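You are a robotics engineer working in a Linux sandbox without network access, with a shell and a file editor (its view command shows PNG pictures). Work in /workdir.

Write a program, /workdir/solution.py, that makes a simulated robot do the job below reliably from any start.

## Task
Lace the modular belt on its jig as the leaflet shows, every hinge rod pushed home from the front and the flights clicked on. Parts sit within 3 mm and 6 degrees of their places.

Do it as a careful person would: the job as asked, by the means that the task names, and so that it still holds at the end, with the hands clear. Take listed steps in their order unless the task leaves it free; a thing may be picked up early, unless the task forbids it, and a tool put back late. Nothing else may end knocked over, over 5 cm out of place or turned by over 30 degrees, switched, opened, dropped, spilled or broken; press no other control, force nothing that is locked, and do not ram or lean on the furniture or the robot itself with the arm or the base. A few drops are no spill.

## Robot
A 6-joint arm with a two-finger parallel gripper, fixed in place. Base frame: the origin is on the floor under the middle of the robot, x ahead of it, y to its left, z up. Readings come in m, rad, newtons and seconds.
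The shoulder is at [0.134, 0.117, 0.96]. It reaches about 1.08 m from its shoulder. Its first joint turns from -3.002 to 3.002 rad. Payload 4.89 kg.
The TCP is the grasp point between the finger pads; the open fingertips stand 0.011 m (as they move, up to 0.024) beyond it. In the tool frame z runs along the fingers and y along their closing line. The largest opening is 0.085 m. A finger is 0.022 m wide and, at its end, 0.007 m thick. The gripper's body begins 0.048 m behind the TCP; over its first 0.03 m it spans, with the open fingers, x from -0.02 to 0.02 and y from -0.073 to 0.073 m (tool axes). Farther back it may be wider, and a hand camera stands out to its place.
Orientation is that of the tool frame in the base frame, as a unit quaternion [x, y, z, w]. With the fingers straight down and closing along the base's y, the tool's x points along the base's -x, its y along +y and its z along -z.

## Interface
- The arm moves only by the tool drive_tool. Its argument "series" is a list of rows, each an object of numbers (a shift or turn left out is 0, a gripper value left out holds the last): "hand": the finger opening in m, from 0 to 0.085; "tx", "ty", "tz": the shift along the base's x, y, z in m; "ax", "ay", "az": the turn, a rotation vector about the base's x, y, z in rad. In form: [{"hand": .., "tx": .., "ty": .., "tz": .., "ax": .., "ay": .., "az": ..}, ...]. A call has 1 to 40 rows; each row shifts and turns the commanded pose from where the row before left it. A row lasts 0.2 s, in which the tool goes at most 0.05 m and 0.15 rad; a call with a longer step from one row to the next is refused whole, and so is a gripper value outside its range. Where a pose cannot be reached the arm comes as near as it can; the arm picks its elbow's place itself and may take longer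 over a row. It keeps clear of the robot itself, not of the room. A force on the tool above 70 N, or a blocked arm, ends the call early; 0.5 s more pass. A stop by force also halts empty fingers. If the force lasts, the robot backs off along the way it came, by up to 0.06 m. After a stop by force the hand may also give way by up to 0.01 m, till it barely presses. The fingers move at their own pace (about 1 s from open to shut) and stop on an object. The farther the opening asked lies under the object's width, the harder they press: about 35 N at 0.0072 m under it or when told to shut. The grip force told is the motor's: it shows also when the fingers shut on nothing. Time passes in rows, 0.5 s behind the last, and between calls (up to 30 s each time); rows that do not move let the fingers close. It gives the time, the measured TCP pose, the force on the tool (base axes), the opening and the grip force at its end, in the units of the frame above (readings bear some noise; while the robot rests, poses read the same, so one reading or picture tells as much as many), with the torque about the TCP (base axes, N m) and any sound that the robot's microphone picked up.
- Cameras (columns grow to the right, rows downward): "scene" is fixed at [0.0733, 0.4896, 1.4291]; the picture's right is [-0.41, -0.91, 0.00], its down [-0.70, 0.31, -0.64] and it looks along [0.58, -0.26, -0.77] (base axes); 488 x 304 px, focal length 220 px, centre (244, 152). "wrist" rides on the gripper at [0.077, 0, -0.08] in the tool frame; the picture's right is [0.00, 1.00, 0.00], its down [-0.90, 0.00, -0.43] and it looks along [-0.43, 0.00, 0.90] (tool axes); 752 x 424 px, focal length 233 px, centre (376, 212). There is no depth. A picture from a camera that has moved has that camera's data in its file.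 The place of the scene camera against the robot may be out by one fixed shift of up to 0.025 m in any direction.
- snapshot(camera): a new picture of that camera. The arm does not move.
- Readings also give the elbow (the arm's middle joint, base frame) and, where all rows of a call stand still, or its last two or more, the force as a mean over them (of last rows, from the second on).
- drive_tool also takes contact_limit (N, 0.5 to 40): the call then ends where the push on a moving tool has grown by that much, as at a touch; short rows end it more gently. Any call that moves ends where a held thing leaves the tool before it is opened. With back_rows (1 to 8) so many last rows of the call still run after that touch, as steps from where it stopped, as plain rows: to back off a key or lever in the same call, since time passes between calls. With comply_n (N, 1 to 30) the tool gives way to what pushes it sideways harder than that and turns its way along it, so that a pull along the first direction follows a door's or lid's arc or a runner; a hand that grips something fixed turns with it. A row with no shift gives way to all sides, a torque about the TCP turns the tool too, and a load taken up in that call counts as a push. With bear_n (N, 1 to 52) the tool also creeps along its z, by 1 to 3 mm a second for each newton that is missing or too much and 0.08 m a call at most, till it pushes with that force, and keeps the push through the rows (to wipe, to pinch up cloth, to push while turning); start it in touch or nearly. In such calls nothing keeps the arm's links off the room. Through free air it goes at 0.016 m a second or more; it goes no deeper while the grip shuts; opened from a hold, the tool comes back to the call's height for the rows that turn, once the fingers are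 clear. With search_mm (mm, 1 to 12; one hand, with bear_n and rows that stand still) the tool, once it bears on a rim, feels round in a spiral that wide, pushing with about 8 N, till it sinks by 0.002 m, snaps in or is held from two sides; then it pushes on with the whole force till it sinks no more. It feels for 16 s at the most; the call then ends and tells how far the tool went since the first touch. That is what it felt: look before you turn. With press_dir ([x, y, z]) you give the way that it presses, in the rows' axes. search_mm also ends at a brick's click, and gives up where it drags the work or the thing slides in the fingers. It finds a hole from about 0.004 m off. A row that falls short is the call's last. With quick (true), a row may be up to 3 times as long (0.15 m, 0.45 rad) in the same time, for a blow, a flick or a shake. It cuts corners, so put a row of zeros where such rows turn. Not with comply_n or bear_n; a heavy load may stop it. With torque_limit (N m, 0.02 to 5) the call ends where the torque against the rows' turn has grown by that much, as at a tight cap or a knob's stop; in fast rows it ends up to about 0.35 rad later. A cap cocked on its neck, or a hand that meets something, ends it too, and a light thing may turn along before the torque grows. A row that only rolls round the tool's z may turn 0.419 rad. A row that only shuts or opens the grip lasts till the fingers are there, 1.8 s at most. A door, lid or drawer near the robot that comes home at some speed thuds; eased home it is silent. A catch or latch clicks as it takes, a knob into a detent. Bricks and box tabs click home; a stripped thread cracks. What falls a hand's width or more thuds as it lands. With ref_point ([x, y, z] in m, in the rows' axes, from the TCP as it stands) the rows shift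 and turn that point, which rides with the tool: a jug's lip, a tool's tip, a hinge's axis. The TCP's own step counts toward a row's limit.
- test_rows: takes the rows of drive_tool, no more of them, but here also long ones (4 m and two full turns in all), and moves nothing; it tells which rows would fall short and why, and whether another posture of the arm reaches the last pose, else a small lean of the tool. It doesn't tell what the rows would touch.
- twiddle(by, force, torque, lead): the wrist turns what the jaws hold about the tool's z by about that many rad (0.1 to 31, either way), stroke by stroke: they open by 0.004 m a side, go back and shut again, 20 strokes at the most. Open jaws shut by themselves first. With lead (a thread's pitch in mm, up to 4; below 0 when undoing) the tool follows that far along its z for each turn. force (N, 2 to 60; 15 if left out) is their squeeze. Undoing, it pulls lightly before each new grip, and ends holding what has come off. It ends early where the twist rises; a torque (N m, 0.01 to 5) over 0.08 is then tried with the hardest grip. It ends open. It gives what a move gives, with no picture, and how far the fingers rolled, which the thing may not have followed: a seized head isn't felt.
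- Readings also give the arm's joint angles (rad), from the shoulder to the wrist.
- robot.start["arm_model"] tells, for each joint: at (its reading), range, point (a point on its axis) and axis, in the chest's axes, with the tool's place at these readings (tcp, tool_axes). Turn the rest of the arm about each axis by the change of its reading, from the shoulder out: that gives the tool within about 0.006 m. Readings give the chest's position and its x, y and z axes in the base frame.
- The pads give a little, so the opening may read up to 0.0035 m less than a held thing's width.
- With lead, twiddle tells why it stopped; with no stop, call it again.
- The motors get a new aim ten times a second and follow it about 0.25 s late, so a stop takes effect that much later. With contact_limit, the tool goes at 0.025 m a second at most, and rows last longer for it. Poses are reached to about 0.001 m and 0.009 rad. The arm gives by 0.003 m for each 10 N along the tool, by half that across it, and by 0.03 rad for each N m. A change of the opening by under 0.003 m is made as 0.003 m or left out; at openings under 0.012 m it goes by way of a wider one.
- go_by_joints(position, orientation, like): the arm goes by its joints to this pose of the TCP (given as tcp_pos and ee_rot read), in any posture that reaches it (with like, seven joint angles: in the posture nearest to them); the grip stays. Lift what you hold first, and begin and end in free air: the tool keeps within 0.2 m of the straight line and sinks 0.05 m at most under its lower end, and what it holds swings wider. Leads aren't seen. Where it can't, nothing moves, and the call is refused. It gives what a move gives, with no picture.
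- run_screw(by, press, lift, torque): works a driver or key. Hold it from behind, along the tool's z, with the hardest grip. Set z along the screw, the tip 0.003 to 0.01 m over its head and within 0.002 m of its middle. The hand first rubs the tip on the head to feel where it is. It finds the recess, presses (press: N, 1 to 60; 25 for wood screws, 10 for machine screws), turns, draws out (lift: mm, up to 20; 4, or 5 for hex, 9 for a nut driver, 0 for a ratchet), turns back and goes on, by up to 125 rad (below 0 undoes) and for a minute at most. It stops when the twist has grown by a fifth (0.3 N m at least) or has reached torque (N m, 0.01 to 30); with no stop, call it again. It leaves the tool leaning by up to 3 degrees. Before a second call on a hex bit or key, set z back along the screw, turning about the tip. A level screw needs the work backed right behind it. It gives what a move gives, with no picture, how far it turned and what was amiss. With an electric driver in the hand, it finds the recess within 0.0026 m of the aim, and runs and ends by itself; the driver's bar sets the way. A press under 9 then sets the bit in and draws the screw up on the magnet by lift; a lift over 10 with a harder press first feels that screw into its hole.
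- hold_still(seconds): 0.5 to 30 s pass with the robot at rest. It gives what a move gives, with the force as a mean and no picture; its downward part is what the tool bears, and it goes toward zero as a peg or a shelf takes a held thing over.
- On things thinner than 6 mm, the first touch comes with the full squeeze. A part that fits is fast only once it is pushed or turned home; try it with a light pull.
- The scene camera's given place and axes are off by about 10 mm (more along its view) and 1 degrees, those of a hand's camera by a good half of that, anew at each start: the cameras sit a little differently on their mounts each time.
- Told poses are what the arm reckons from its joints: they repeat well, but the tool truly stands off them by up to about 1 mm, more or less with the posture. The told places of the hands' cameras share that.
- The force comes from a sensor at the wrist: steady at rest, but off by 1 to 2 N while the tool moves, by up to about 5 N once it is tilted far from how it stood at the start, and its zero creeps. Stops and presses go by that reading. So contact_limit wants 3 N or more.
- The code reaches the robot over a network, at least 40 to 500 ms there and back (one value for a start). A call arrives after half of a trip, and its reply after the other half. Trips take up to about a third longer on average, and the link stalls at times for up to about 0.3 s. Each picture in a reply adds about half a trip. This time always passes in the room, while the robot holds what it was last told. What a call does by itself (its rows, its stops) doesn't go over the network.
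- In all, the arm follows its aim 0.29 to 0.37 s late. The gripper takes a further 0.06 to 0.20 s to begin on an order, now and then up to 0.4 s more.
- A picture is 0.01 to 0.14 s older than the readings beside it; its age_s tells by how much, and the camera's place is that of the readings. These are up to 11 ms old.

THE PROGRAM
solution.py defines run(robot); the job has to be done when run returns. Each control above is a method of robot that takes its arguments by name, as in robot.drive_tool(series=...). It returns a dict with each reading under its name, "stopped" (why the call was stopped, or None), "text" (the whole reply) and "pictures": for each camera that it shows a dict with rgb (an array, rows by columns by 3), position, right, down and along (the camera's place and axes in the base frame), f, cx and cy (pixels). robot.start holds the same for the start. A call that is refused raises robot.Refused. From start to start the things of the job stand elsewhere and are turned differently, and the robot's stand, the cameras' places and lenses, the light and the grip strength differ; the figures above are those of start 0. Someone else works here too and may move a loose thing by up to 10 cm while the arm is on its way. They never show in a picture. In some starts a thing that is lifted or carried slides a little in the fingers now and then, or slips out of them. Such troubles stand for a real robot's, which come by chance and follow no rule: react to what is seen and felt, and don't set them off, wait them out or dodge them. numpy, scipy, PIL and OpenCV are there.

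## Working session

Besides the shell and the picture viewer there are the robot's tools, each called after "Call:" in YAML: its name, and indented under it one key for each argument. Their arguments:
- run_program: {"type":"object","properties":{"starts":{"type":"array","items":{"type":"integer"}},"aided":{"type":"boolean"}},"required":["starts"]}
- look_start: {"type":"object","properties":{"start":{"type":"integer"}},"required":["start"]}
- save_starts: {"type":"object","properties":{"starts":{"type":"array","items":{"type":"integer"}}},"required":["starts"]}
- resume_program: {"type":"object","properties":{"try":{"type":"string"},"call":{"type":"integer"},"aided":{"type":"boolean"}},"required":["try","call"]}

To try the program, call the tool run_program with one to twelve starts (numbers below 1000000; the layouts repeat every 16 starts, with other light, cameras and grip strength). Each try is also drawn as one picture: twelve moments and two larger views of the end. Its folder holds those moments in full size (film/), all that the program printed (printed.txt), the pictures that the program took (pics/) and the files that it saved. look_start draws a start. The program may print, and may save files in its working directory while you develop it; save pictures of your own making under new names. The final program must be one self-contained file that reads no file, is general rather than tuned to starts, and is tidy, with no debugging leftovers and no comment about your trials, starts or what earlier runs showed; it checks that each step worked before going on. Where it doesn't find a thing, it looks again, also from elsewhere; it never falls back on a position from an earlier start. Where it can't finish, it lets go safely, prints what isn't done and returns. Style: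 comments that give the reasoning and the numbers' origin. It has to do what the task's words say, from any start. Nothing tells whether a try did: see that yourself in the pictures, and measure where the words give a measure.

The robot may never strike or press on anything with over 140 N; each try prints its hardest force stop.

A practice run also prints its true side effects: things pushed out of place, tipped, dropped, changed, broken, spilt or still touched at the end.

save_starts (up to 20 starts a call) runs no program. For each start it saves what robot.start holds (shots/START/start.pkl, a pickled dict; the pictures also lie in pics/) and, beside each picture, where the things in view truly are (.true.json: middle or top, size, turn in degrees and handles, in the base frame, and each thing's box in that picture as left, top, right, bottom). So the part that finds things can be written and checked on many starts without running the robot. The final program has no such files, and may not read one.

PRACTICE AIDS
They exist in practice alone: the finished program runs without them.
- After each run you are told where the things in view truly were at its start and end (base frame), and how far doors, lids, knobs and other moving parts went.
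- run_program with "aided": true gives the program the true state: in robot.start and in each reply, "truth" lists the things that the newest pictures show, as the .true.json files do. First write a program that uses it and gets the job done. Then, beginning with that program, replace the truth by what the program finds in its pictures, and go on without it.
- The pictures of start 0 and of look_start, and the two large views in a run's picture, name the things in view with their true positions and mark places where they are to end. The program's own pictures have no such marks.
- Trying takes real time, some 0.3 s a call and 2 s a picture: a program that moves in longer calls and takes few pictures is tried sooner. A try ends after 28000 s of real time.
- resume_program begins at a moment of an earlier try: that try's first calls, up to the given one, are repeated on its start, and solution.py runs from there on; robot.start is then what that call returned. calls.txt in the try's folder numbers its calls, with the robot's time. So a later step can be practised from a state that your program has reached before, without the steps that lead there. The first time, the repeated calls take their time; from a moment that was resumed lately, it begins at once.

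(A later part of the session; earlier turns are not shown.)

```bash
cd /workdir; cat src/a_models.py src/c_arm.py
```

```text
"""Lace the modular belt on its jig, as the leaflet shows.

The leaflet's steps: seven modules go on the jig's teeth, starting at the red comb, plain and
studded by turns, each with its two-knuckle side toward the comb; six rods go into the six
hinges from the front; three flights are clicked onto the studded modules.

Everything is located by fitting the outline of a solid model to the wrist camera's pictures.
The jig doubles as the target on which that camera's mount is calibrated. Parts are measured
again in the fingers before they are set, and each step is checked by sight and by touch.

Poses are 4 x 4 matrices in the base frame, lengths are metres. The parts' sizes are written
in mm; they were measured in close pictures, scaled by the 40 mm pitch on the jig's label.
"""
import functools
import itertools

import cv2
import numpy as np
from scipy.spatial.transform import Rotation

MM = 1e-3
DEG = np.pi / 180
UP = np.array([0.0, 0.0, 1.0])


class Trouble(Exception):
    """A step did not work out; the caller looks again and retries, or gives up."""


# ------------------------------------------------------------------------------ geometry

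def pose(shift=(0, 0, 0), turn=(0, 0, 0)):
    T = np.eye(4)
    T[:3, :3] = cv2.Rodrigues(np.array(turn, float))[0]
    T[:3, 3] = shift
    return T


def shift(x=0, y=0, z=0):
    """A pure shift, given in mm."""
    return pose(np.array([x, y, z]) * MM)


def turn(x=0, y=0, z=0):
    """A pure turn, given as a rotation vector in degrees."""
    return pose(turn=np.array([x, y, z]) * DEG)


def inv(T):
    back = np.eye(4)
    back[:3, :3] = T[:3, :3].T
    back[:3, 3] = -T[:3, :3].T @ T[:3, 3]
    return back


def apply(T, points):
    return np.asarray(points, float) @ T[:3, :3].T + T[:3, 3]


def rotvec(R):
    return Rotation.from_matrix(R[:3, :3]).as_rotvec()


def misfit(place, T):
    """How far T lies from a place, in that place's axes: (shift in mm, turn in degrees)."""
    between = inv(place) @ T
    return between[:3, 3] / MM, rotvec(between) / DEG


def within(place, T, mm, degrees):
    off, turned = misfit(place, T)
    return np.linalg.norm(off) <= mm and np.linalg.norm(turned) <= degrees


def bearing(vector):
    """The direction of a vector seen from above, in degrees."""
    return np.arctan2(vector[1], vector[0]) / DEG


def unit(vector):
    return vector / np.linalg.norm(vector)


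def ramp(value, low, high):
    return np.clip((value - low) / (high - low), 0, 1)


# -------------------------------------------------------------------------------- models

def box(x0, x1, y0, y1, z0, z1):
    return np.array(list(itertools.product((x0, x1), (y0, y1), (z0, z1))), float) * MM


def hull(*corner_sets):
    """A convex piece is just its corners; its outline is taken when it is drawn."""
    return np.vstack(corner_sets)


def lathe(profile, axis):
    """A round piece about the y or z axis, from (height, radius) pairs."""
    angles = np.arange(16) * np.pi / 8
    ring = np.array([[r * np.cos(a), r * np.sin(a), h] for h, r in profile for a in angles])
    return (ring if axis == "z" else ring[:, [0, 2, 1]]) * MM


def knuckle(side, y0, y1):
    """A hinge knuckle: 14 mm across, its bore half a pitch from the module's middle."""
    arc = [(20 + 7 * np.cos(a), 7 + 7 * np.sin(a)) for a in np.linspace(-90, 90, 13) * DEG]
    return np.array([[side * x, y, z] for x, z in arc + [(10, 0), (10, 14)]
                     for y in (y0, y1)]) * MM


class Shape:
    """A solid of one colour, made of convex pieces."""

    def __init__(self, name, colour, pieces):
        self.name, self.colour, self.pieces = name, colour, pieces
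        self.corners = np.vstack(pieces)
        self.low, self.high = self.corners.min(0), self.corners.max(0)
        self.middle = (self.low + self.high) / 2

    def resting(self, attitude, gap=0):
        """The pose with this attitude, centred over the origin, `gap` mm above z = 0."""
        x, y, _ = apply(attitude, self.middle)
        return pose([-x, -y, gap * MM - apply(attitude, self.corners)[:, 2].min()]) @ attitude


PITCH = 40          # mm, from the jig's label
BED_HEIGHT = 24     # mm from the bench top to the jig's bed
BENCH_GUESS = 0.74  # m, a usual bench height; only for the first search, the jig gives the rest

# Module: origin under its middle, x toward the three knuckles, y along the hinges.
_LINK = [box(-11.75, 11.75, -27.7, 27.7, 0, 14), knuckle(1, -5.2, 5.2),
         knuckle(1, 17.3, 27.7), knuckle(1, -17.3, -27.7),
         knuckle(-1, 6.45, 16.15), knuckle(-1, -6.45, -16.15)]
_STUD = lathe([(14, 2.9), (17.65, 2.9), (19.35, 1.75)], "z")
PLAIN = Shape("plain module", "blue", _LINK)
STUDDED = Shape("studded module", "white",
                _LINK + [apply(shift(y=y), _STUD) for y in (-18, 18)])
MODULES = PLAIN, STUDDED
BOUNDS = Shape("box round a module", None, [box(-27, 27, -28, 28, 0, 14)])
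# Rod: origin under the head, y toward the point.
ROD = Shape("rod", "orange", [lathe([(-12.8, 4.6), (-11.8, 5.6), (-1, 5.6), (0, 4.6)], "y"),
                              lathe([(-1, 2.8), (52, 2.8), (56.1, 1)], "y")])
HEAD = Shape("rod's head", "orange", ROD.pieces[:1])
# Flight: origin under its foot, y along it, z up the chamfered blade.
FLIGHT = Shape("flight", "green",
               [box(-9.85, 9.85, -27.7, 27.7, 0, 8.7),
                hull(box(-2.8, 2.8, -26.3, 26.3, 3, 35.6), box(-1.4, 1.4, -27.7, 27.7, 3, 35.6),
                     box(-1.4, 1.4, -26.3, 26.3, 3, 37))])

# Jig: origin on the bed at the middle tooth, x away from the red comb, y toward the back.
_TOOTH = hull(box(-5.6, 5.6, -9.6, 9.6, 0, 3.1), box(-3.1, 3.1, -6.9, 6.9, 3.1, 7))
TEETH = Shape("teeth", "spot", [apply(shift(x=k * PITCH), _TOOTH) for k in range(-3, 4)])
PLATE = Shape("plate", "not wood", [box(-185, 175, -40, 40, -23, -18)])
BED = Shape("bed", "white", [box(-170, 150, -23, 23, -18, 0)])
COMB = Shape("comb", "red", [box(-168, -137, -28, 28, 0, 14)])
COMB_TOP = np.array([-156, 0, 14]) * MM
BOLTS = [Shape("bolt", "dark", [box(x - 7, x + 7, y - 7, y + 7, -18, -11)])
         for x in (-176, 165) for y in (-31, 31)]
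JIG = [TEETH, PLATE, BED, COMB] + BOLTS
# Leaflet: origin in the middle of its lower edge; z runs up the sheet, which leans back.
SHEET = Shape("leaflet", "white", [box(-212, 212, 0, 2, 0, 306)])
SHEET_LEAN = turn(x=-30)
# For keeping clear of it: the sheet with 8 mm to spare, and its foot, in the bench's axes.
PLACARD = Shape("leaflet", "white", [box(-220, 220, -6, 10, 0, 314)])
FOOT = Shape("leaflet's foot", "white", [box(-220, 220, 0, 165, 0, 4)])
# The stretch of the rod rest under one rod, in that rod's frame: floor, rails and their posts.
CRADLE = Shape("rod rest", "dark", [box(-19, 19, 0, 55, -18.6, -14)] + [
    box(-x, x, y, y + 6, -18.6, top) for y in (2, 42) for x, top in ((17, -2.8), (7, 1.5))])
# What the hand needs free round the belt: all that stands higher than a module on the bench.
WORKROOM = Shape("room to work", None, [box(-165, 165, -120, 60, -3, 100)])

# The ways in which a part can be set down, the useful one first. The hand cannot turn a part
# through much more than 105 degrees over the bench, so an overturned module is let go leaning
# on its knuckles, from where it topples upright. The last ways only take it somewhere roomier.
# A fallen flight lies on its foot's edge and its blade's tip, a rod on its head and its point.
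_LINK_WAYS = turn(), turn(y=75), turn(y=-75), turn(y=180), turn(x=90), turn(x=-90)
RESTS = {shape: [shape.resting(attitude) for attitude in attitudes] for shape, attitudes in (
    (PLAIN, _LINK_WAYS), (STUDDED, _LINK_WAYS), (ROD, [turn(x=-3)]),
    (FLIGHT, (turn(), turn(y=104), turn(y=-104), turn(x=90), turn(x=-90))))}
# A flight may also lie with its blade on the jig's plate, or stand on that blade.
FLIGHT_LIES = [FLIGHT.resting(turn(y=angle)) for angle in (0, 104, 90, 180)]
CRADLED_ROD = ROD.resting(turn(), gap=13)

# The finished belt in the jig's frame, in the leaflet's order. A hinge lies half a pitch
# behind a module, 7 mm up; a rod is home when its head meets the 56 mm wide belt.
BELT = ([(MODULES[k % 2], shift(x=(k - 3) * PITCH)) for k in range(7)]
        + [(ROD, shift((k - 2.5) * PITCH, -28, 7)) for k in range(6)]
        + [(FLIGHT, shift((k - 3) * PITCH, 0, 14)) for k in (1, 3, 5)])


def comes_to_lie(shape, rest):
    """Where a part ends that is let go in this rest; a leaning module rolls on by 18 mm."""
    leaning = shape in MODULES and 0.1 < rest[2, 2] < 0.9
    return shift(x=-18 * np.sign(rest[0, 2])) if leaning else rest


def righting(shape):
    """The rests that leave a part upright."""
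    return [rest for rest in RESTS[shape] if comes_to_lie(shape, rest)[2, 2] > 0.99]


def finger_length(opening):
    """How far the fingertips stand beyond the TCP (mm): they swing on an arc as they shut.

    The ends are the robot's data; the values between were felt on the bench top.
    """
    return float(np.interp(opening / MM, (11, 20, 40, 56, 70, 85), (24.3, 24, 22.7, 20, 16.5, 11)))


def hand_pieces(opening):
    """The fingers, their links and the palm in the tool frame, as the wrist camera sees them."""
    gap, tip = opening / MM / 2, finger_length(opening)
    side = [box(-11, 11, gap, gap + 7.5, tip - 38, tip),
            hull(box(-8, 8, gap + 7, gap + 13, tip - 5, tip - 4),
                 box(-8, 8, gap + 7, gap + 17, tip - 42, tip - 41)),
            hull(box(-14, 14, gap + 3, gap + 14, tip - 46, tip - 36),
                 box(-20, 20, gap + 2, gap + 14, tip - 58, tip - 57),
                 box(-20, 20, 6, 20, -76, -75)),
            hull(box(-14, 14, gap + 10, gap + 32, tip - 54, tip - 42),
                 box(-14, 14, 25, 50 + gap / 2, -76, -75))]
    return side + [piece * [1, -1, 1] for piece in side] + [box(-30, 30, -38, 38, -76, -62)]


# ----------------------------------------------------------------------------------- arm

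# The arm's build, read off its joint model: the first joint's axis at shoulder height, the
# two long links, and the wrist's three offsets.
SHOULDER = np.array([0.06, 0, 0.96])
UPPER_ARM, FOREARM, SIDESTEP, WRIST, HAND = 0.425, 0.392, 0.134, 0.1, 0.242
ROLL_LIMIT = 172 * DEG  # the last joint stops at 175 degrees
WIDE = 85 * MM
LENS = np.array([77, 0, -80]) * MM  # the wrist camera's place in the tool frame


def hand_down(position, heading, tilt=0):
    """The tool pointing down, its camera looking toward `heading` (degrees).

    A positive tilt swings the fingers forward and so brings the camera lower.
    """
    return pose(position) @ turn(z=heading) @ turn(y=180 - tilt)


def vantages(spot, distance, heading, slant):
    """Tool poses that show a spot from so many mm away, the best first.

    Best is to look toward `heading`, `slant` degrees off the vertical. The line of sight runs
    15 degrees off the tool's axis, through the part of the picture that the hand leaves free.
    """
    sight = apply(turn(y=-15), UP)
    wanted = apply(turn(z=heading) @ turn(y=180 - slant), UP)
    choices = []
    for aside, tilt in itertools.product(range(-180, 180, 30), range(-60, 31, 15)):
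        T = hand_down(spot, heading + aside, tilt) @ pose(-LENS - distance * MM * sight)
        miss = np.linalg.norm(T[:3, :3] @ sight - wanted) / DEG
        choices.append((miss + abs(tilt) / 4 + abs(aside) / 15, T))
    return [T for _, T in sorted(choices, key=lambda choice: choice[0])]


def raised(T, mm):
    return shift(z=mm) @ T


class Posture:
    """How the arm stands, elbow up, when its tool is at T."""

    def __init__(self, T):
        self.tool = T
        along = T[:3, 2]
        wrist = T[:3, 3] - HAND * along
        out = wrist - SHOULDER
        radius = max(np.hypot(*out[:2]), SIDESTEP)
        left = turn(z=bearing(out) - np.arcsin(SIDESTEP / radius) / DEG)[:3, 1]
        axis = unit(np.cross(along, left))
        self.unrolled = np.stack([-axis, np.cross(axis, along), along], 1)
        self.roll = np.arctan2(*(T[:3, 0] @ self.unrolled)[1::-1])
        self.joints = wrist - np.array([0 * axis, WRIST * axis, WRIST * axis + SIDESTEP * left])
        reach = self.joints[2] - SHOULDER
        span = np.linalg.norm(reach)
        bend = np.clip((UPPER_ARM ** 2 + span ** 2 - FOREARM ** 2) / (2 * UPPER_ARM * span), -1, 1)
        lean = np.arccos(reach[2] / span) - np.arccos(bend)
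        # What is left to the nearest limit, in mm or degrees. Stretched out, the elbow keeps
        # the 6 mm by which the joint model may err; leaning back by 0.2 rad, the upper arm may
        # meet the robot's body; a tool that points along `left` is a singularity.
        self.spare = min((radius - 0.3) / MM, (UPPER_ARM + FOREARM - span) / MM - 6,
                         (lean + 0.17) / DEG, (ROLL_LIMIT - abs(self.roll)) / DEG,
                         72 - np.arcsin(min(abs(along @ left), 1)) / DEG)
        self.possible = self.spare > 0

    def balls(self):
        """The wrist's housings and the forearm's end as (x, y, z, radius), drawn generously."""
        forearm = self.joints[2] + 0.1 * unit(SHOULDER - self.joints[2])
        cap = self.joints[0] - 0.02 * self.tool[:3, 2]
        return np.c_[np.vstack([self.joints, forearm, cap]), np.full(5, 0.065)]


@functools.cache
def hand_balls(opening):
    """The hand as (x, y, z, radius) in the tool frame.

    The fingers are points on their surface, since they must go within millimetres of things.
    """
    gap, tip = opening / MM / 2, finger_length(opening)
    side = np.vstack([
        np.c_[grid(np.linspace(-11, 11, 6), (gap, gap + 7.5), tip - np.r_[0:40:6]), np.zeros(84)],
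        np.c_[grid((-8, 0, 8), [gap + 13], tip - np.r_[5:40:10]), np.zeros(12)],
        np.array([[0, gap + 16, tip - 48, 18], [0, 55, -60, 24]]) * MM])
    body = [[0, 0, z, 42] for z in (-90, -115, -140, -165, -190)]
    # The camera and its bracket stand out on one side, the gripper's plug on the other.
    fittings = [[81, 0, -92, 24], [50, 0, -105, 24], [-38, 0, -92, 21], [-38, 0, -114, 21]]
    return np.vstack([side, side * [1, -1, 1, 1], np.array(body + fittings) * MM])


def part_balls(shape, T):
    """Points on the edges and faces of the box round a part, at radius zero."""
    points = np.array(list(itertools.product(*np.linspace(shape.low, shape.high, 4).T)))
    return np.c_[apply(T, points), np.zeros(len(points))]


class Obstacles:
    """A level floor and the boxes round the pieces of some solids, given as (shape, pose)."""

    def __init__(self, floor, solids):
        self.floor = floor
        boxes = [(inv(T), piece.min(0), piece.max(0)) for shape, T in solids
                 for piece in shape.pieces]
        self.turns = np.array([back[:3, :3].T for back, _, _ in boxes]).reshape(-1, 3, 3)
        self.shifts = np.array([back[:3, 3] - (low + high) / 2
                                for back, low, high in boxes]).reshape(-1, 1, 3)
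        self.halves = np.array([(high - low) / 2 for _, low, high in boxes]).reshape(-1, 1, 3)

    def gap(self, balls):
        """The least distance (mm) from these balls to any obstacle."""
        beyond = abs(balls[:, :3] @ self.turns + self.shifts) - self.halves
        distances = np.linalg.norm(np.maximum(beyond, 0), axis=2) + np.minimum(beyond.max(2), 0)
        return (np.vstack([distances, balls[:, 2] - self.floor]) - balls[:, 3]).min() / MM

    def room(self, T, balls, overreach=0):
        """The gap left by the wrist and by balls that ride on the tool at T, if T is in reach."""
        posture = Posture(T)
        if not posture.spare + overreach > 0:
            return -np.inf
        return self.gap(np.vstack([posture.balls(), np.c_[apply(T, balls[:, :3]), balls[:, 3]]]))


def glide(start, goal):
    """Poses from start to goal, the TCP going straight and the last joint turning evenly.

    The shortest turn of the tool will not do: it often leads through that joint's stop.
    """
    first, last = Posture(start).roll, Posture(goal).roll
    off, _ = misfit(start, goal)
    count = 1 + int(max(np.linalg.norm(off) / 35, abs(last - first) / 0.12,
                        np.linalg.norm(goal[:3, 2] - start[:3, 2]) / 0.12))
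    poses = []
    for share in np.arange(1, count) / count:
        T = start + share * (goal - start)
        T[:3, 2] = unit(T[:3, 2])
        T[:3, :3] = Posture(T).unrolled
        poses.append(T @ pose(turn=(0, 0, first + share * (last - first))))
    return poses + [goal]


def plan_route(start, goal, obstacles, balls, margin=12):
    """The lowest clear way from start to goal, as legs of poses, or None.

    A part that is carried low comes to no harm if it slips out. Where the direct way is
    barred, the route rises, and then also draws in toward the robot, away from the leaflet.
    """
    def via(T, height, inward):
        outward = unit((T[:3, 3] - SHOULDER) * [1, 1, 0])
        return pose((height - T[2, 3]) * UP - inward * MM * outward) @ T

    # The arm may stand a little nearer to things or to its limits than a route would take it.
    overreach = max(0, 0.5 - Posture(start).spare)
    leaving, arriving = obstacles.room(start, balls, overreach), obstacles.room(goal, balls)
    if arriving < 0:
        return None
    needs = min(margin, leaving - 1), margin, min(margin, arriving - 1)
    detours = itertools.product((0, 15, 40, 70, 120, 190), (0, 60, 130, 220, -100))
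    for rise, inward in sorted(detours, key=lambda detour: 2 * detour[0] + abs(detour[1])):
        height = max(start[2, 3], goal[2, 3]) + rise * MM
        corners = [start, via(start, height, inward), via(goal, height, inward), goal]
        legs = [glide(a, b) for a, b in zip(corners, corners[1:])]
        if all(obstacles.room(T, balls, overreach) >= need
               for leg, need in zip(legs, needs) for T in leg):
            return legs
    return None


def rows_between(start, goal, pace=45):
    """Rows of drive_tool for a straight move, each of at most `pace` mm and 0.14 rad."""
    step = np.r_[goal[:3, 3] - start[:3, 3], rotvec(goal @ inv(start))]
    count = 1 + int(max(np.linalg.norm(step[:3]) / MM / pace, np.linalg.norm(step[3:]) / 0.14))
    return [dict(zip(("tx", "ty", "tz", "ax", "ay", "az"), (step / count).tolist()))] * count


class Arm:
    """The robot's moves, each reckoned from its latest reading."""
    REST = [{"tz": 0.0}] * 2  # two still rows outlast the 0.37 s by which the arm lags

    def __init__(self, robot):
        self.robot = robot
        self.reading = robot.start
        self.snaps = 0  # how often the microphone has heard something snap home
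        self.holds = 0  # the width of the part in the fingers

    @property
    def pose(self):
        return pose(self.reading["tcp_pos"], Rotation.from_quat(self.reading["ee_rot"]).as_rotvec())

    @property
    def width(self):
        return self.reading["grip_width"]

    def drive(self, rows, **options):
        """Runs the rows; False if something stopped them."""
        for first in range(0, len(rows), 40):
            self.reading = self.robot.drive_tool(series=rows[first:first + 40], **options)
            self.snaps += any(word in str(self.reading.get("heard")) for word in ("snap", "click"))
            if "left the tool" in self.reading["text"] or self.width < self.holds - 3 * MM:
                self.holds = 0
                raise Trouble("a part slipped out of the fingers")
            if self.reading["stopped"]:
                return False
        return True

    def follow(self, legs):
        """Runs a route, halting at each corner so that the arm's lag does not cut it."""
        rows, here = [], self.pose
        for leg in legs:
            if not within(here, leg[-1], 0.5, 0.5):
                for T in leg:
                    rows += rows_between(here, T)
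                    here = T
                rows += self.REST
        if not self.drive(rows) or not within(here, self.pose, 8, 4):
            raise Trouble("the arm was held up on its way")

    def move(self, goal, tolerance=2.0):
        """Goes straight to the goal through free air, correcting till within so many mm.

        The joints' dead band is about half a millimetre, so finer aims are not always met.
        """
        for _ in range(3):
            if within(goal, self.pose, tolerance, 0.5):
                return
            if not self.drive(rows_between(self.pose, goal, 20) + self.REST):
                raise Trouble("the arm was held up on its way")

    def feel(self, goal, newtons, pace):
        """Goes straight toward the goal until something pushes back with so many newtons.

        The arm is left slack. Gives how far it ended short of the goal (mm).
        """
        way = unit(goal[:3, 3] - self.pose[:3, 3])
        stopped = not self.drive(rows_between(self.pose, goal, pace), contact_limit=newtons)
        short = (goal[:3, 3] - self.pose[:3, 3]) @ way / MM
        if not stopped and short > 2:
            self.drive(rows_between(goal, self.pose) + self.REST)
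        return short

    def search(self, way, newtons):
        """Feels round for a hole within 3 mm, pushes into it, and leaves the arm slack."""
        self.drive(self.REST, bear_n=newtons, search_mm=3, press_dir=way.tolist())
        self.relax()

    def relax(self):
        """Backs off what the tool presses on; the arm gives by at least 0.15 mm for each newton."""
        for _ in range(3):
            force = np.array(self.reading["force"])
            if np.linalg.norm(force) > 4:
                self.drive(rows_between(pose(), pose(0.15 * MM * force)) + self.REST)

    def grip(self, opening):
        """Sets the opening; the gripper makes no change of under 3 mm."""
        self.holds = 0
        if abs(opening - self.width) > 3 * MM:
            self.drive([{"hand": float(opening)}] + self.REST)
```

```bash
cd /workdir; cat src/e_hands.py
```

```text
# ----------------------------------------------------------------------- handling parts

HOVER = 43      # mm over a grasp: the part is in full view, and once lifted it clears the rest
PLAY = 12 * MM  # by which the fingers open to set a part free
HOP = 4         # mm that a part may fall when it is set down; too little to bounce it over
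SNUG = 1.4      # mm that the fingers keep from other things; sight and arm err by about 1 mm
TOUCH = 5       # N that count as meeting something; the sensor errs by 2 N while the arm moves
PRESS = 35      # N for a rod or a flight; push fits go home under 30 N at the most
# One point for each mm2 of the faces that the pads can close on, along x and along y: a
# module's, then a flight's.
FACES = ((grid([0], range(-27, 28), (6, 7, 8)), grid(range(-11, 12), [0], range(1, 14))),
         (grid([0], range(-27, 28), range(1, 9)),
          hull(grid(range(-9, 10), [0], range(1, 9)), grid((-1, 0, 1), [0], range(9, 36)))))


class Grasp:
    """A way to take a part: the tool's pose, the way out, the opening before, the width held."""

    def __init__(self, tool, out, opening, width, cost):
        self.tool, self.hover = tool, pose(HOVER * MM * out) @ tool
        self.opening, self.width, self.cost = opening * MM, width * MM, cost


def pinch(tilt, lift, width, height):
    """The tool's pose over a thing `height` mm tall that stands on the origin, pads along y.

    The fingertips' lowest edge, when they are `width` mm apart, stays `lift` mm over the origin,
    and what the pads have beside the thing is centred on it.
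    """
    attitude = hand_down((0, 0, 0), 0, tilt)
    pad = apply(attitude, grid(range(-11, 12), [0], finger_length(width * MM) - np.arange(30)))
    lowest = pad[:, 2].min()
    x, y, _ = pad[pad[:, 2] < lowest + np.clip(height - lift, 0.1, 12) * MM].mean(0)
    return pose([-x, -y, lift * MM - lowest]) @ attitude


def holds(part, direct):
    """Where a part can be pinched: (its axis to close along, width, point, lifts, cost), in mm.

    The lifts are heights of the fingertips over the part's lowest point.
    """
    if part.shape is ROD:
        # For the belt, the pads' front edge stays 1.5 mm short of the head's face, so that the
        # head meets the belt first.
        if direct:
            return [(0, 11.2, (0, -12.5, 0), (-1.4, 2), 0)]
        return [(0, 11.2, (0, -6, 0), (-1.4, 2, 4.5), 0), (0, 5.6, (0, 22, 0), (-2.5, 0), 10)]
    # A lift of 8 clears the jig's plate. A standing flight is held by the upper half of its
    # foot, which keeps the fingertips off the rods' heads later.
    lifts = (4.5 if part.shape is FLIGHT and part.upright else 2.2, 8)
    ways = [(1, 56, 0)]
    if not direct:
        ways += [(0, 19.7 if part.shape is FLIGHT else 54, 10)]
    if part.upright:
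        return [(axis, width, (0, 0, 7), lifts, cost) for axis, width, cost in ways]
    # Held nearer its top, a part that is turned upright reaches the bench before the fingers.
    return [(axis, width, (0, 0, rise), lifts + (5, 11, 15, 24), cost + rise / 4)
            for axis, width, cost in ways for rise in (7, 12, 16, 20)]


def bite(part, axis, width, tool):
    """How much of a module's or flight's face the pads cover when they close along an axis (mm2).

    A round knuckle counts as 3 mm wide; pads that cover little of it ride up or fall in a gap.
    """
    x, _, z = apply(inv(tool) @ part.pose, FACES[part.shape is FLIGHT][axis]).T / MM
    return np.sum((abs(x) < 10) & (abs(z - finger_length(width * MM) + 19) < 18))


def grasps(part, direct):
    """Ways to take a part, the best first.

    The direct ones come from straight above and suit the belt. The others may lean, so as to
    reach farther or to turn the part over, or take it by other faces.
    """
    tilts = [0] if direct else (-70, -64, -50, -42, -34, -25, -13, 0, 13, 25, 34, 40)
    # A rod goes into the belt with the camera on its head's side.
    sides = [-1] if direct and part.shape is ROD else (1, -1)
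    found = []
    for axis, width, point, lifts, cost in holds(part, direct):
        line, spot = part.pose[:3, axis], apply(part.pose, np.array(point) * MM)
        if abs(line[2]) > 0.75:
            continue
        line = unit(line * [1, 1, abs(line[2]) > 0.05])  # less slope is the sight's scatter
        out = unit(UP - line * line[2])
        heights = (apply(part.pose, part.shape.corners) - spot) @ out / MM
        low, high = (-width / 2, width / 2) if part.shape is ROD else (min(heights), max(heights))
        frame = pose(spot + low * MM * out)
        for side, tilt, lift in itertools.product(sides, tilts, lifts):
            if lift < high - low - 4:
                frame[:3, :3] = np.stack([np.cross(side * line, out), side * line, out], 1)
                tool = frame @ pinch(tilt, lift, width, high - low)
                if part.shape is not ROD and bite(part, axis, width, tool) < 50:
                    continue
                # Upright, deep grasps with the fingers opened wide forgive the most.
                price = cost + abs(tilt) / 5 + 2 * lift + abs(Posture(tool).roll) / 10
                found += [Grasp(tool, out, width + play, width, price - play / 4)
                          for play in ((11, 6) if part.shape is ROD else (16, 7))]
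    return sorted(found, key=lambda grasp: grasp.cost)


def fits(obstacles, tool, hover, openings):
    """Whether the hand can come from the hover to this pose, and open and shut there."""
    return Posture(tool).possible and all(
        obstacles.room(T, hand_balls(opening)) > SNUG
        for T in (tool, hover, (tool + hover) / 2) for opening in openings)


def release(part, grasp, rest):
    """The tool's pose that sets a part down in this rest, and how far (mm) it has to fall.

    It falls where the hand would touch the bench first.
    """
    tool = rest @ inv(part.pose) @ grasp.tool
    lowest = min((apply(tool, hand[:, :3])[:, 2] - hand[:, 3]).min()
                 for hand in (hand_balls(grasp.width), hand_balls(grasp.width + PLAY))) / MM
    fall = max(0, SNUG + 0.1 - lowest)
    return raised(tool, fall), fall


class Hands(Cell):
    """Taking parts up and putting them down."""

    def usable_grasps(self, part, obstacles, direct):
        """The grasps for which the hand has room and reach, the best first."""
        return (grasp for grasp in grasps(part, direct)
                if fits(obstacles, grasp.tool, grasp.hover, (grasp.opening, grasp.width)))

    def direct_grasp(self, part, obstacles):
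        """A grasp with which the part can go straight to the belt, or None."""
        return first_found(self.usable_grasps(part, obstacles, True)) if part.upright else None

    def on_bench(self, spot):
        """Whether a spot lies among points that are known to be on the bench."""
        bounds = cv2.convexHull(np.float32(self.ground)[:, :2].copy())
        return cv2.pointPolygonTest(bounds, spot[:2].tolist(), False) > 0

    def free_spots(self, part):
        """Places on the bench with room for a part and the open fingers, the nearest first."""
        # The open fingers reach 49 mm from the middle, and a part may roll a little.
        others = Obstacles(0, self.solids(without=part) + [(WORKROOM, self.jig)])
        spots = [self.bench_spot(x, y) for x in range(-440, 441, 40) for y in range(-140, 221, 40)]
        spots = [spot for spot in spots if self.on_bench(spot)
                 and others.gap(np.r_[spot, 58 * MM][None]) > 0
                 and all(np.linalg.norm(spot - point) > 0.15 for point in self.shunned)
                 and Posture(hand_down(spot + 0.15 * UP, bearing(spot))).possible]
        return sorted(spots, key=lambda spot: np.linalg.norm(spot - part.middle))

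    def can_go_on(self, part, obstacles):
        """Whether a part that lies so can go to the belt, or else be righted in one move."""
        if part.upright:
            return self.direct_grasp(part, obstacles) is not None
        return any(min(release(part, grasp, rest)[1] for rest in righting(part.shape)) < HOP
                   and fits(obstacles, grasp.tool, grasp.hover, (grasp.opening, grasp.width))
                   for grasp in grasps(part, False))

    def plan_landing(self, part, choices, rests, most, picky=True):
        """Where to set a part down, taken with one of these grasps and falling `most` mm at most.

        Gives (grasp, the tool's pose, the part as it will lie), or None.
        """
        obstacles = self.obstacles(without=part)
        useful = functools.cache(lambda end: not picky or self.can_go_on(end, obstacles))
        yaws = bearing(self.jig[:, 0]) + np.array([0, 30, -30, 60, -60, 90])
        # The nearest spots, and a sample of the others: a leaning hand reaches only some.
        spots = self.free_spots(part)
        frames = [pose(spot) @ turn(z=yaw + back) for spot, yaw, back
                  in itertools.product(spots[:12] + spots[12::3], yaws, (0, 180))]
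        for rest in rests[:1 if part.upright else None]:
            ends = [Part(part.shape, frame @ comes_to_lie(part.shape, rest)) for frame in frames]
            for grasp in choices:
                tool, fall = release(part, grasp, rest)
                for frame, end in zip(frames, ends) if fall < most else ():
                    if fits(obstacles, frame @ tool, raised(frame @ tool, HOVER),
                            [grasp.width + PLAY]) and useful(end):
                        return grasp, frame @ tool, end
        return None

    def plan_grasp(self, part):
        """How to take a part (None if it can't be), and whether it can go straight to the belt.

        One that lies too far off, hemmed in or on its side is first set down somewhere better.
        """
        obstacles = self.obstacles(without=part)
        grasp = self.direct_grasp(part, obstacles)
        if grasp:
            return grasp, True
        usable = list(self.usable_grasps(part, obstacles, False))
        # If it has room enough to be righted where it lies, merely moving it would gain nothing.
        rests = righting(part.shape) if self.can_go_on(part, obstacles) else RESTS[part.shape]
        landing = first_found(self.plan_landing(part, usable, rests, most)
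                              for most in (HOP, 2 * HOP))
        return landing and landing[0], False

    def plan_drag(self, part):
        """The tool's pose with shut fingertips on a part and a clear way to draw it, or None."""
        obstacles, balls = self.obstacles(without=part), hand_balls(0)
        beside = Obstacles(0, self.solids(without=part))
        body = part_balls(part.shape, part.pose)
        top = np.r_[part.middle[:2], apply(part.pose, part.shape.pieces[0])[:, 2].max()]
        outward = bearing(top - SHOULDER)
        for length, veer in itertools.product((90, 50), (0, 25, -25, 50, -50, 90, -90, 135, -135)):
            way = apply(turn(z=outward + veer), [-length * MM, 0, 0])
            steps = np.linspace(0, 1, 7)[:, None] * way
            gaps = [beside.gap(body + np.r_[step, 0]) for step in steps]
            if min(gaps) < min(gaps[0], 4) - 0.5 or gaps[-1] < 20 or not self.on_bench(top + way):
                continue
            for tilt, aside in itertools.product((0, 15, 25, 34, 42, 50), (0, 20, -20, 45, -45)):
                tool = pose(top) @ turn(z=outward + aside) @ pinch(tilt, 0, 0, 0)
                if fits(obstacles, tool, raised(tool, HOVER), [0]) and all(
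                        obstacles.room(pose(step) @ tool, balls) > SNUG for step in steps):
                    return tool, way
        return None

    def drag(self, part):
        """Slides a part along under the fingertips, which hold better than the bench does."""
        if not part.studied:
            self.travel(raised(self.plan_drag(part)[0], HOVER))
            self.inspect(part)
        plan = self.plan_drag(part)
        if plan:
            tool, way = plan
            self.travel(raised(tool, HOVER))
            self.arm.grip(0)
            self.arm.feel(raised(tool, -15), TOUCH, 2)
            self.arm.drive(rows_between(pose(), pose(way), 5), bear_n=8, press_dir=(-UP).tolist())
            self.arm.move(raised(self.arm.pose, HOVER))
            self.arm.grip(WIDE)
            part.pose, part.studied = pose(way) @ part.pose, False
            self.inspect(part)

    def pick(self, part):
        """Takes a part up; True if it is held so that it can go straight to the belt."""
        for looks in range(3):
            grasp, direct = self.plan_grasp(part)
            if grasp is None:
                part.quality = 0
                raise Trouble(f"there is no room to take a {part.shape.name}")
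            if looks and within(grasp.hover, self.arm.pose, 10, 10):
                break
            self.travel(grasp.hover)
            self.arm.grip(grasp.opening)
            if part.studied or looks == 2:
                break
            self.inspect(part)
        part.quality = 0  # should the grasp fail, the part is not as it seemed
        self.arm.grip(grasp.opening)
        self.arm.move(grasp.hover, 1.2)
        if self.arm.feel(grasp.tool, TOUCH, 4) > 2.5:
            self.arm.move(grasp.hover)
            raise Trouble(f"the fingers met something on their way to a {part.shape.name}")
        self.arm.move(grasp.tool, 1.2)
        # Asked for 7.2 mm under the width, the jaws press their hardest. Were they told to
        # shut, they would swing down onto a part that slipped out.
        self.arm.grip(max(0, grasp.width - 9 * MM))
        if abs(self.arm.width - grasp.width) > 3 * MM:
            self.let_go(grasp.opening)
            raise Trouble(f"the fingers did not close on the {part.shape.name} as they should")
        self.arm.holds = self.arm.width
        # The pads centre the part and square it up, but along them it stays where it lay.
        x, _, z = misfit(self.arm.pose, grasp.tool)[0]
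        self.held = Part(part.shape, shift(x, 0, z) @ inv(grasp.tool) @ part.pose)
        self.loose.remove(part)
        aside = self.sidestep(part, (grasp.hover - grasp.tool)[:3, 3])
        self.arm.move(aside @ self.arm.pose)
        self.arm.move(aside @ grasp.hover)
        return direct

    def sidestep(self, part, lift):
        """The shift that draws a part from under the belt's edge, or a rod out of its hinge.

        Lifted where it lies, it would tip a module up.
        """
        across = misfit(self.jig, pose(part.middle))[0][1]
        if not part.studied or (part.shape is not ROD and abs(across) < 28):
            return pose()
        belt = Obstacles(0, [(BOUNDS, T) for shape, T in self.solids(part) if shape in MODULES])
        corners = apply(part.pose, part.shape.corners)
        swept = np.vstack([corners + share * lift for share in np.linspace(0.2, 1, 9)])
        for mm in range(0, 65, 8):
            step = np.sign(across) * mm * MM * self.jig[:3, 1]
            if belt.gap(np.c_[swept + step, np.zeros(len(swept))]) > 3:
                return pose(step)
        return pose()

    def check_held(self):
        """Looks whether the part still sits in the fingers as it was taken, or has merely sunk.

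        One picture tells the part's pitch between the pads only to some 3 degrees, which is
        worse than the grasp does; so a free fit counts only where it is clearly the better.
        """
        view, tool, shape = self.look(), self.arm.pose, self.held.shape
        # The camera looks along the gap between the fingers, so they hide nothing of it.
        layers = [(view, shape, np.zeros_like(view.blocked))]
        guess, pads = tool @ self.held.pose, tool @ shift(z=15)
        steady = max((Fit(layers, guess, pads, (0.2, 0.2, 1.5, 0.1, 0.1, 0.3), (4, 3, 2, 1.5),
                          start=(0, 0, z, 0, 0, 0)) for z in (0, 6)), key=lambda fit: fit.count)
        slides = [(x, 0, z, 0, pitch, 0) for x, z, pitch in (
            (0, 0, 0), (5, 0, 0), (-5, 0, 0), (0, 6, 0), (0, 2, 12), (0, 2, -12))]
        slid = max((Fit(layers, guess, pads, (2, 0.3, 6, 0.3, 12, 0.5), start=slide)
                    for slide in slides), key=lambda fit: fit.count)
        if slid.count < 1.25 * steady.count + 10 and steady.support > 0.35:
            self.held.pose = inv(tool) @ steady.pose
            return
        if slid.support > 0.35:
            self.held.pose = inv(tool) @ slid.pose
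        raise Trouble(f"a {shape.name} has slid in the fingers")

    def let_go(self, opening):
        """Opens the fingers no wider than need be, and lifts them clear."""
        self.arm.grip(opening)
        self.held = None
        self.arm.move(raised(self.arm.pose, HOVER))

    def put_down(self):
        """Sets the held part down on a free spot, upright if the arm can manage that."""
        shape = self.held.shape
        # A part that has sunk in the fingers touches early, but not by more than its height.
        # An earlier touch means that the spot is taken; on two spots, that the part hangs askew.
        for second in (False, True):
            part = Part(shape, self.arm.pose @ self.held.pose)
            hold = Grasp(self.arm.pose, UP, 0, self.arm.width / MM, 0)
            landing = first_found(self.plan_landing(part, [hold], RESTS[shape], 3 * HOP, picky)
                                  for picky in (True, False))
            if landing is None:
                raise Trouble(f"there is no room to put a {shape.name} down")
            _, tool, end = landing
            self.travel(raised(tool, HOVER + 3))
            if self.arm.feel(raised(tool, -1), TOUCH, 2) < 15 or second:
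                break
            self.shunned.append(end.middle)
            self.arm.move(raised(self.arm.pose, HOVER))
        self.let_go(hold.width + PLAY)
        self.loose.append(end)

    def make_room(self, part):
        """Helps a part that no grasp gets at: drags it out, or else takes its neighbour away."""
        if self.plan_drag(part):
            return self.drag(part)
        gaps = {other: np.linalg.norm(other.middle - part.middle) for other in self.loose
                if other is not part}
        neighbour = first_found(other for other in sorted(gaps, key=gaps.get)
                                if gaps[other] < 0.16 and self.plan_grasp(other)[0])
        if neighbour is None:
            part.quality = 0
            raise Trouble(f"a {part.shape.name} lies where the fingers cannot get at it")
        self.shunned.append(part.middle)
        self.pick(neighbour)
        self.put_down()

    def move_away(self, part):
        """Takes a part that is in the way to a free spot."""
        if self.plan_grasp(part)[0] is None:
            self.make_room(part)
        self.pick(part)
        self.put_down()

    def free_hand(self):
        """Leaves the hand empty, open and up; a part that it lost is noted as in doubt."""
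        if self.held and not self.arm.holds:
            self.loose.append(Part(self.held.shape, self.arm.pose @ self.held.pose, 0))
            self.held = None
            # Fingers that slid off a rod's head may still pinch its shaft and press on the belt.
            self.arm.grip(self.arm.width + PLAY)
            self.arm.relax()
        if self.arm.pose[2, 3] < self.level + 0.11:
            self.arm.move(raised(self.arm.pose, 20 if self.held else HOVER))
        if self.held:
            self.put_down()
        self.arm.grip(WIDE)
```

```bash
cd /workdir; cat src/f_job.py
```

```text
# ------------------------------------------------------------------------------- the job

class Job(Hands):
    """The leaflet's steps. Each leaves the hand empty and clear, or raises Trouble."""

    def approach(self, place, lead):
        """Brings the held part to `lead` (a shift) from its place; gives the tool's goal."""
        self.travel(lead @ place @ inv(self.held.pose))
        self.check_held()
        return place @ inv(self.held.pose)

    def lay_module(self, index):
        """Lowers the held module over its tooth."""
        goal = self.approach(self.place(index), shift(z=32))
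        # From 14 mm up, its knuckles run between those of the last module, with a millimetre
        # of play; where they land on them instead, it is felt into the gaps. The aim lies 4 mm
        # too deep, for the arm gives.
        self.arm.move(raised(goal, 17), 0.5)
        if self.arm.feel(raised(goal, -4), TOUCH, 1) - 4 > 1.8:
            self.arm.search(-UP, 10)
        if self.arm.pose[2, 3] - goal[2, 3] > 2.5 * MM:
            self.arm.move(raised(goal, 32))
            raise Trouble("a module does not go down over its tooth")
        self.let_go(68 * MM)

    def push_rod(self, index):
        """Threads the held rod through its hinge from the front, till its head meets the belt."""
        place, inward = self.place(index), self.jig[:3, 1]
        # The rod is 56 mm long, so its point starts 4 mm before the belt.
        back = pose(-60 * MM * inward)
        goal = self.approach(place, raised(back, 28))
        if self.arm.feel(back @ goal, TOUCH, 4) > 2.5:
            raise Trouble("something lies before the belt")
        # A rod whose point is within 2 mm of the bores slides through with under 3 N. One that
        # catches would tip the modules off their teeth if it were forced, so it is drawn back
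        # and aimed anew: first higher, for it may have sagged in the fingers.
        for change in (turn(), turn(x=3), shift(x=-1.5), shift(x=1.5), turn(x=-3)):
            aim = place @ change @ inv(place) @ goal
            self.arm.move(back @ aim, 0.5)
            # Sideways the arm gives by 5 mm under the full push, so that aims 8 mm beyond home.
            if (self.arm.feel(pose(-5 * MM * inward) @ aim, TOUCH + 2, 1.5) < 3
                    and self.arm.feel(pose(8 * MM * inward) @ aim, PRESS, 2) - 8 < 3):
                return self.let_go(22 * MM)
            self.arm.move(back @ aim)
        raise Trouble("a rod does not go through its hinge")

    def click_flight(self, index):
        """Presses the held flight onto its module's studs, till it is heard to snap."""
        # A flight is the same either way round.
        place = min((self.place(index), self.place(index) @ turn(z=180)),
                    key=lambda T: abs(Posture(T @ inv(self.held.pose)).roll))
        goal = self.approach(place, shift(z=25))
        snaps = self.arm.snaps
        # The studs' chamfers catch a flight that is 1 mm off. The belt's play on its teeth and
        # the arm's dead band can add up to more, so each further press is set that much aside.
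        # A press begins over the 5.4 mm studs and aims deeper than the 10.5 mm that the arm gives.
        for aside in ((0, 0), (0, -1), (0, 1), (-1, 0), (1, 0)):
            aim = place @ shift(*aside) @ inv(place) @ goal
            self.arm.move(raised(aim, 9), 0.5)
            self.arm.feel(raised(aim, -14), PRESS, 1)
            if self.arm.snaps > snaps:
                return self.let_go(64 * MM)
        self.arm.move(raised(goal, 25))
        raise Trouble("a flight does not click on")

    def press_home(self, index, out):
        """Pushes a rod or flight that stands `out` mm off its place with the shut fingertips."""
        if BELT[index][0] is ROD:
            # The fingers' narrow edge, 11 mm from the TCP, meets the end of the head.
            way, face = self.jig[:3, 1], shift(y=-12.8 - 11, z=-7)
        else:
            way, face = -UP, shift(z=37)
        home = self.place(index) @ face @ turn(z=90) @ pinch(0, 0, 0, 0)
        ready = pose(-(out + 6) * MM * way) @ home
        self.arm.grip(0)
        self.travel(raised(ready, 25))
        if self.arm.feel(ready, TOUCH, 4) > 2.5:
            raise Trouble("something lies in the fingers' way")
        short = self.arm.feel(pose(10 * MM * way) @ home, PRESS, 1.5) - 10
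        self.arm.move(ready)
        self.arm.move(raised(ready, 70))
        self.arm.grip(WIDE)
        if short > 2:
            raise Trouble(f"a {BELT[index][0].name} does not go home")

    def nearly_home(self, part, index):
        """How far (mm) a loose part stands off this place, if a push will do; else None."""
        shape, place = BELT[index][0], self.place(index)
        off, _ = misfit(place, part.pose)
        out, most = (-off[1], 50) if shape is ROD else (off[2], 7 if shape is FLIGHT else 2)
        slid = place @ (shift(y=-out) if shape is ROD else shift(z=out))
        same_way_up = shape is ROD or part.pose[2, 2] > 0
        if (part.shape is shape and same_way_up and -2 < out < most
                and look_alike(shape, slid, part.pose, 3)):
            return max(out, 0)
        return None

    def fetch(self, index):
        """Gets a part for this place into the fingers, held so that it can be set."""
        shape, place = BELT[index][0], self.place(index)[:3, 3]
        # An awkward part takes up to four moves: out of its corner, over, upright, to the belt.
        for _ in range(8):
            parts = [part for part in self.loose if part.shape is shape]
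            if not parts:
                raise Trouble(f"no {shape.name} is to be seen")
            parts.sort(key=lambda part: (not part.studied,
                                         not self.direct_grasp(part, self.obstacles(part)),
                                         np.linalg.norm(part.middle - place)))
            part = first_found(part for part in parts if self.plan_grasp(part)[0])
            if part is None:
                self.make_room(parts[0])
            elif self.pick(part):
                return
            else:
                self.put_down()
        raise Trouble(f"a {shape.name} cannot be got the right way into the fingers")

    def clear_jig(self):
        """Takes away what has fallen on the jig, against the belt or where the hand must work."""
        for part, index in itertools.product(list(self.loose), range(7)):
            if index not in self.belt and self.nearly_home(part, index) is not None:
                self.loose.remove(part)
                self.belt.add(index)
        # A module that is out of its place has to be free of its rods before it is laid anew.
        for index in sorted(self.belt):
            if BELT[index][0] is ROD and not {index - 7, index - 6} <= self.belt:
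                self.belt.remove(index)
                self.loose.append(Part(ROD, self.place(index), studied=True))
                self.move_away(self.loose[-1])
        room, belt = Obstacles(0, [(WORKROOM, self.jig)]), Obstacles(0, self.laid())
        for part in list(self.loose):
            body = part_balls(part.shape, part.pose)
            cradled = part.shape is ROD and not part.studied
            if (part in self.loose and not cradled
                    and (room.gap(body) < 0 or part.studied and belt.gap(body) < 15)
                    and all(self.nearly_home(part, index) is None for index in range(len(BELT)))):
                self.move_away(part)

    def fit_part(self, index):
        """Sets one entry of BELT and looks whether it is in its place."""
        shape = BELT[index][0]
        # A part that slipped out just over its place may have all but fallen into it.
        for part in self.loose:
            out = self.nearly_home(part, index)
            if out is not None:
                part.quality = 0
                self.press_home(index, out)
                self.loose.remove(part)
                self.belt.add(index)
                return
        self.alarms[index] = 0
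        self.fetch(index)
        {ROD: self.push_rod, FLIGHT: self.click_flight}.get(shape, self.lay_module)(index)
        if self.seated(self.look(), index) is None:
            self.loose.append(Part(shape, self.place(index), 0))
            raise Trouble(f"a {shape.name} is not seen in its place")
        self.belt.add(index)

    def check_belt(self):
        """Looks the belt over; pushes back a rod that has crept out, and notes what is amiss."""
        if not self.belt:
            return
        self.arm.grip(WIDE)
        views = list(self.views(self.station(x, -5, 95, tilt=10) for x in (-65, 65)))
        amiss = [index for index in range(7)
                 if index in self.belt and any(self.sticks_up(view, index) for view in views)]
        # A flight hides its module; it would not sit in its own place if that did not.
        covered = {2 * (index - 13) + 1 for index in (13, 14, 15) if index in self.belt
                   or any(self.nearly_home(part, index) is not None for part in self.loose)}
        for index in sorted(self.belt - covered - set(amiss)):
            nearest = sorted(views, key=lambda view: np.linalg.norm(
                view.camera[:3, 3] - self.place(index)[:3, 3]))
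            off = first_found(self.seated(view, index) for view in nearest)
            if off is None:
                amiss.append(index)
            elif BELT[index][0] is ROD and off[1] < -1.5:  # half of the 3 mm allowed
                self.press_home(index, -off[1])
        # An alarm that two studies from three sides have refuted is down to the light.
        amiss = [index for index in amiss if self.alarms[index] < 2]
        for index in amiss:
            self.alarms[index] += 1
            self.belt.remove(index)
            self.loose.append(Part(BELT[index][0], self.place(index), 0))
        if amiss:
            raise Trouble(f"a {BELT[amiss[0]][0].name} has come out of its place")

    def lace(self):
        """Does what is left of the leaflet's three steps, and checks the belt after each."""
        self.clear_jig()
        self.check_belt()
        for index in range(len(BELT)):
            if index not in self.belt:
                self.fit_part(index)
                if index in (6, 12, 15):
                    self.check_belt()

    def withdraw(self):
        """Ends with the hand empty, open and well above the bench."""
        try:
            self.free_hand()
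        except Trouble:
            if self.held:
                # No free spot can be reached: the part is lowered till it touches something.
                self.arm.feel(raised(self.arm.pose, -250), TOUCH, 4)
                self.let_go(min(WIDE, self.arm.width + PLAY))
        if self.jig is not None:
            self.travel(self.station(0, -100, 180)[0])


def run(robot):
    """Laces the belt, draws the arm back and prints how far the job got."""
    job = Job(robot)
    problem = None
    # Each round takes up the work where the last one's trouble left it. A round that set no
    # new part is a failure; after five such in a row, looking again is not going to help.
    # A picture on which a fit breaks down is a reason to look again like any other.
    troubles = Trouble, robot.Refused, ValueError, IndexError, cv2.error
    failures = 0
    for _ in range(2 * len(BELT)):
        before = len(job.belt)
        try:
            if job.ground:
                job.free_hand()
                job.restock()
            else:
                job.survey()
                job.take_stock()
            job.lace()
            problem = None
            break
        except troubles as trouble:
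            problem = trouble
            print(f"Looking again: {trouble}.")
            failures = 1 if len(job.belt) > before else failures + 1
            if failures == 5:
                break
    try:
        job.withdraw()
    except troubles as trouble:
        print(f"The arm could not be drawn back: {trouble}.")
    if problem is None:
        print("Done: seven modules are laid, six rods are home and three flights are clicked on.")
    else:
        lacking = [f"{job.missing(shape)} x {shape.name}" for shape in RESTS if job.missing(shape)]
        print(f"Not done: {problem}. Not in place: {', '.join(lacking) or 'a last check'}.")
```

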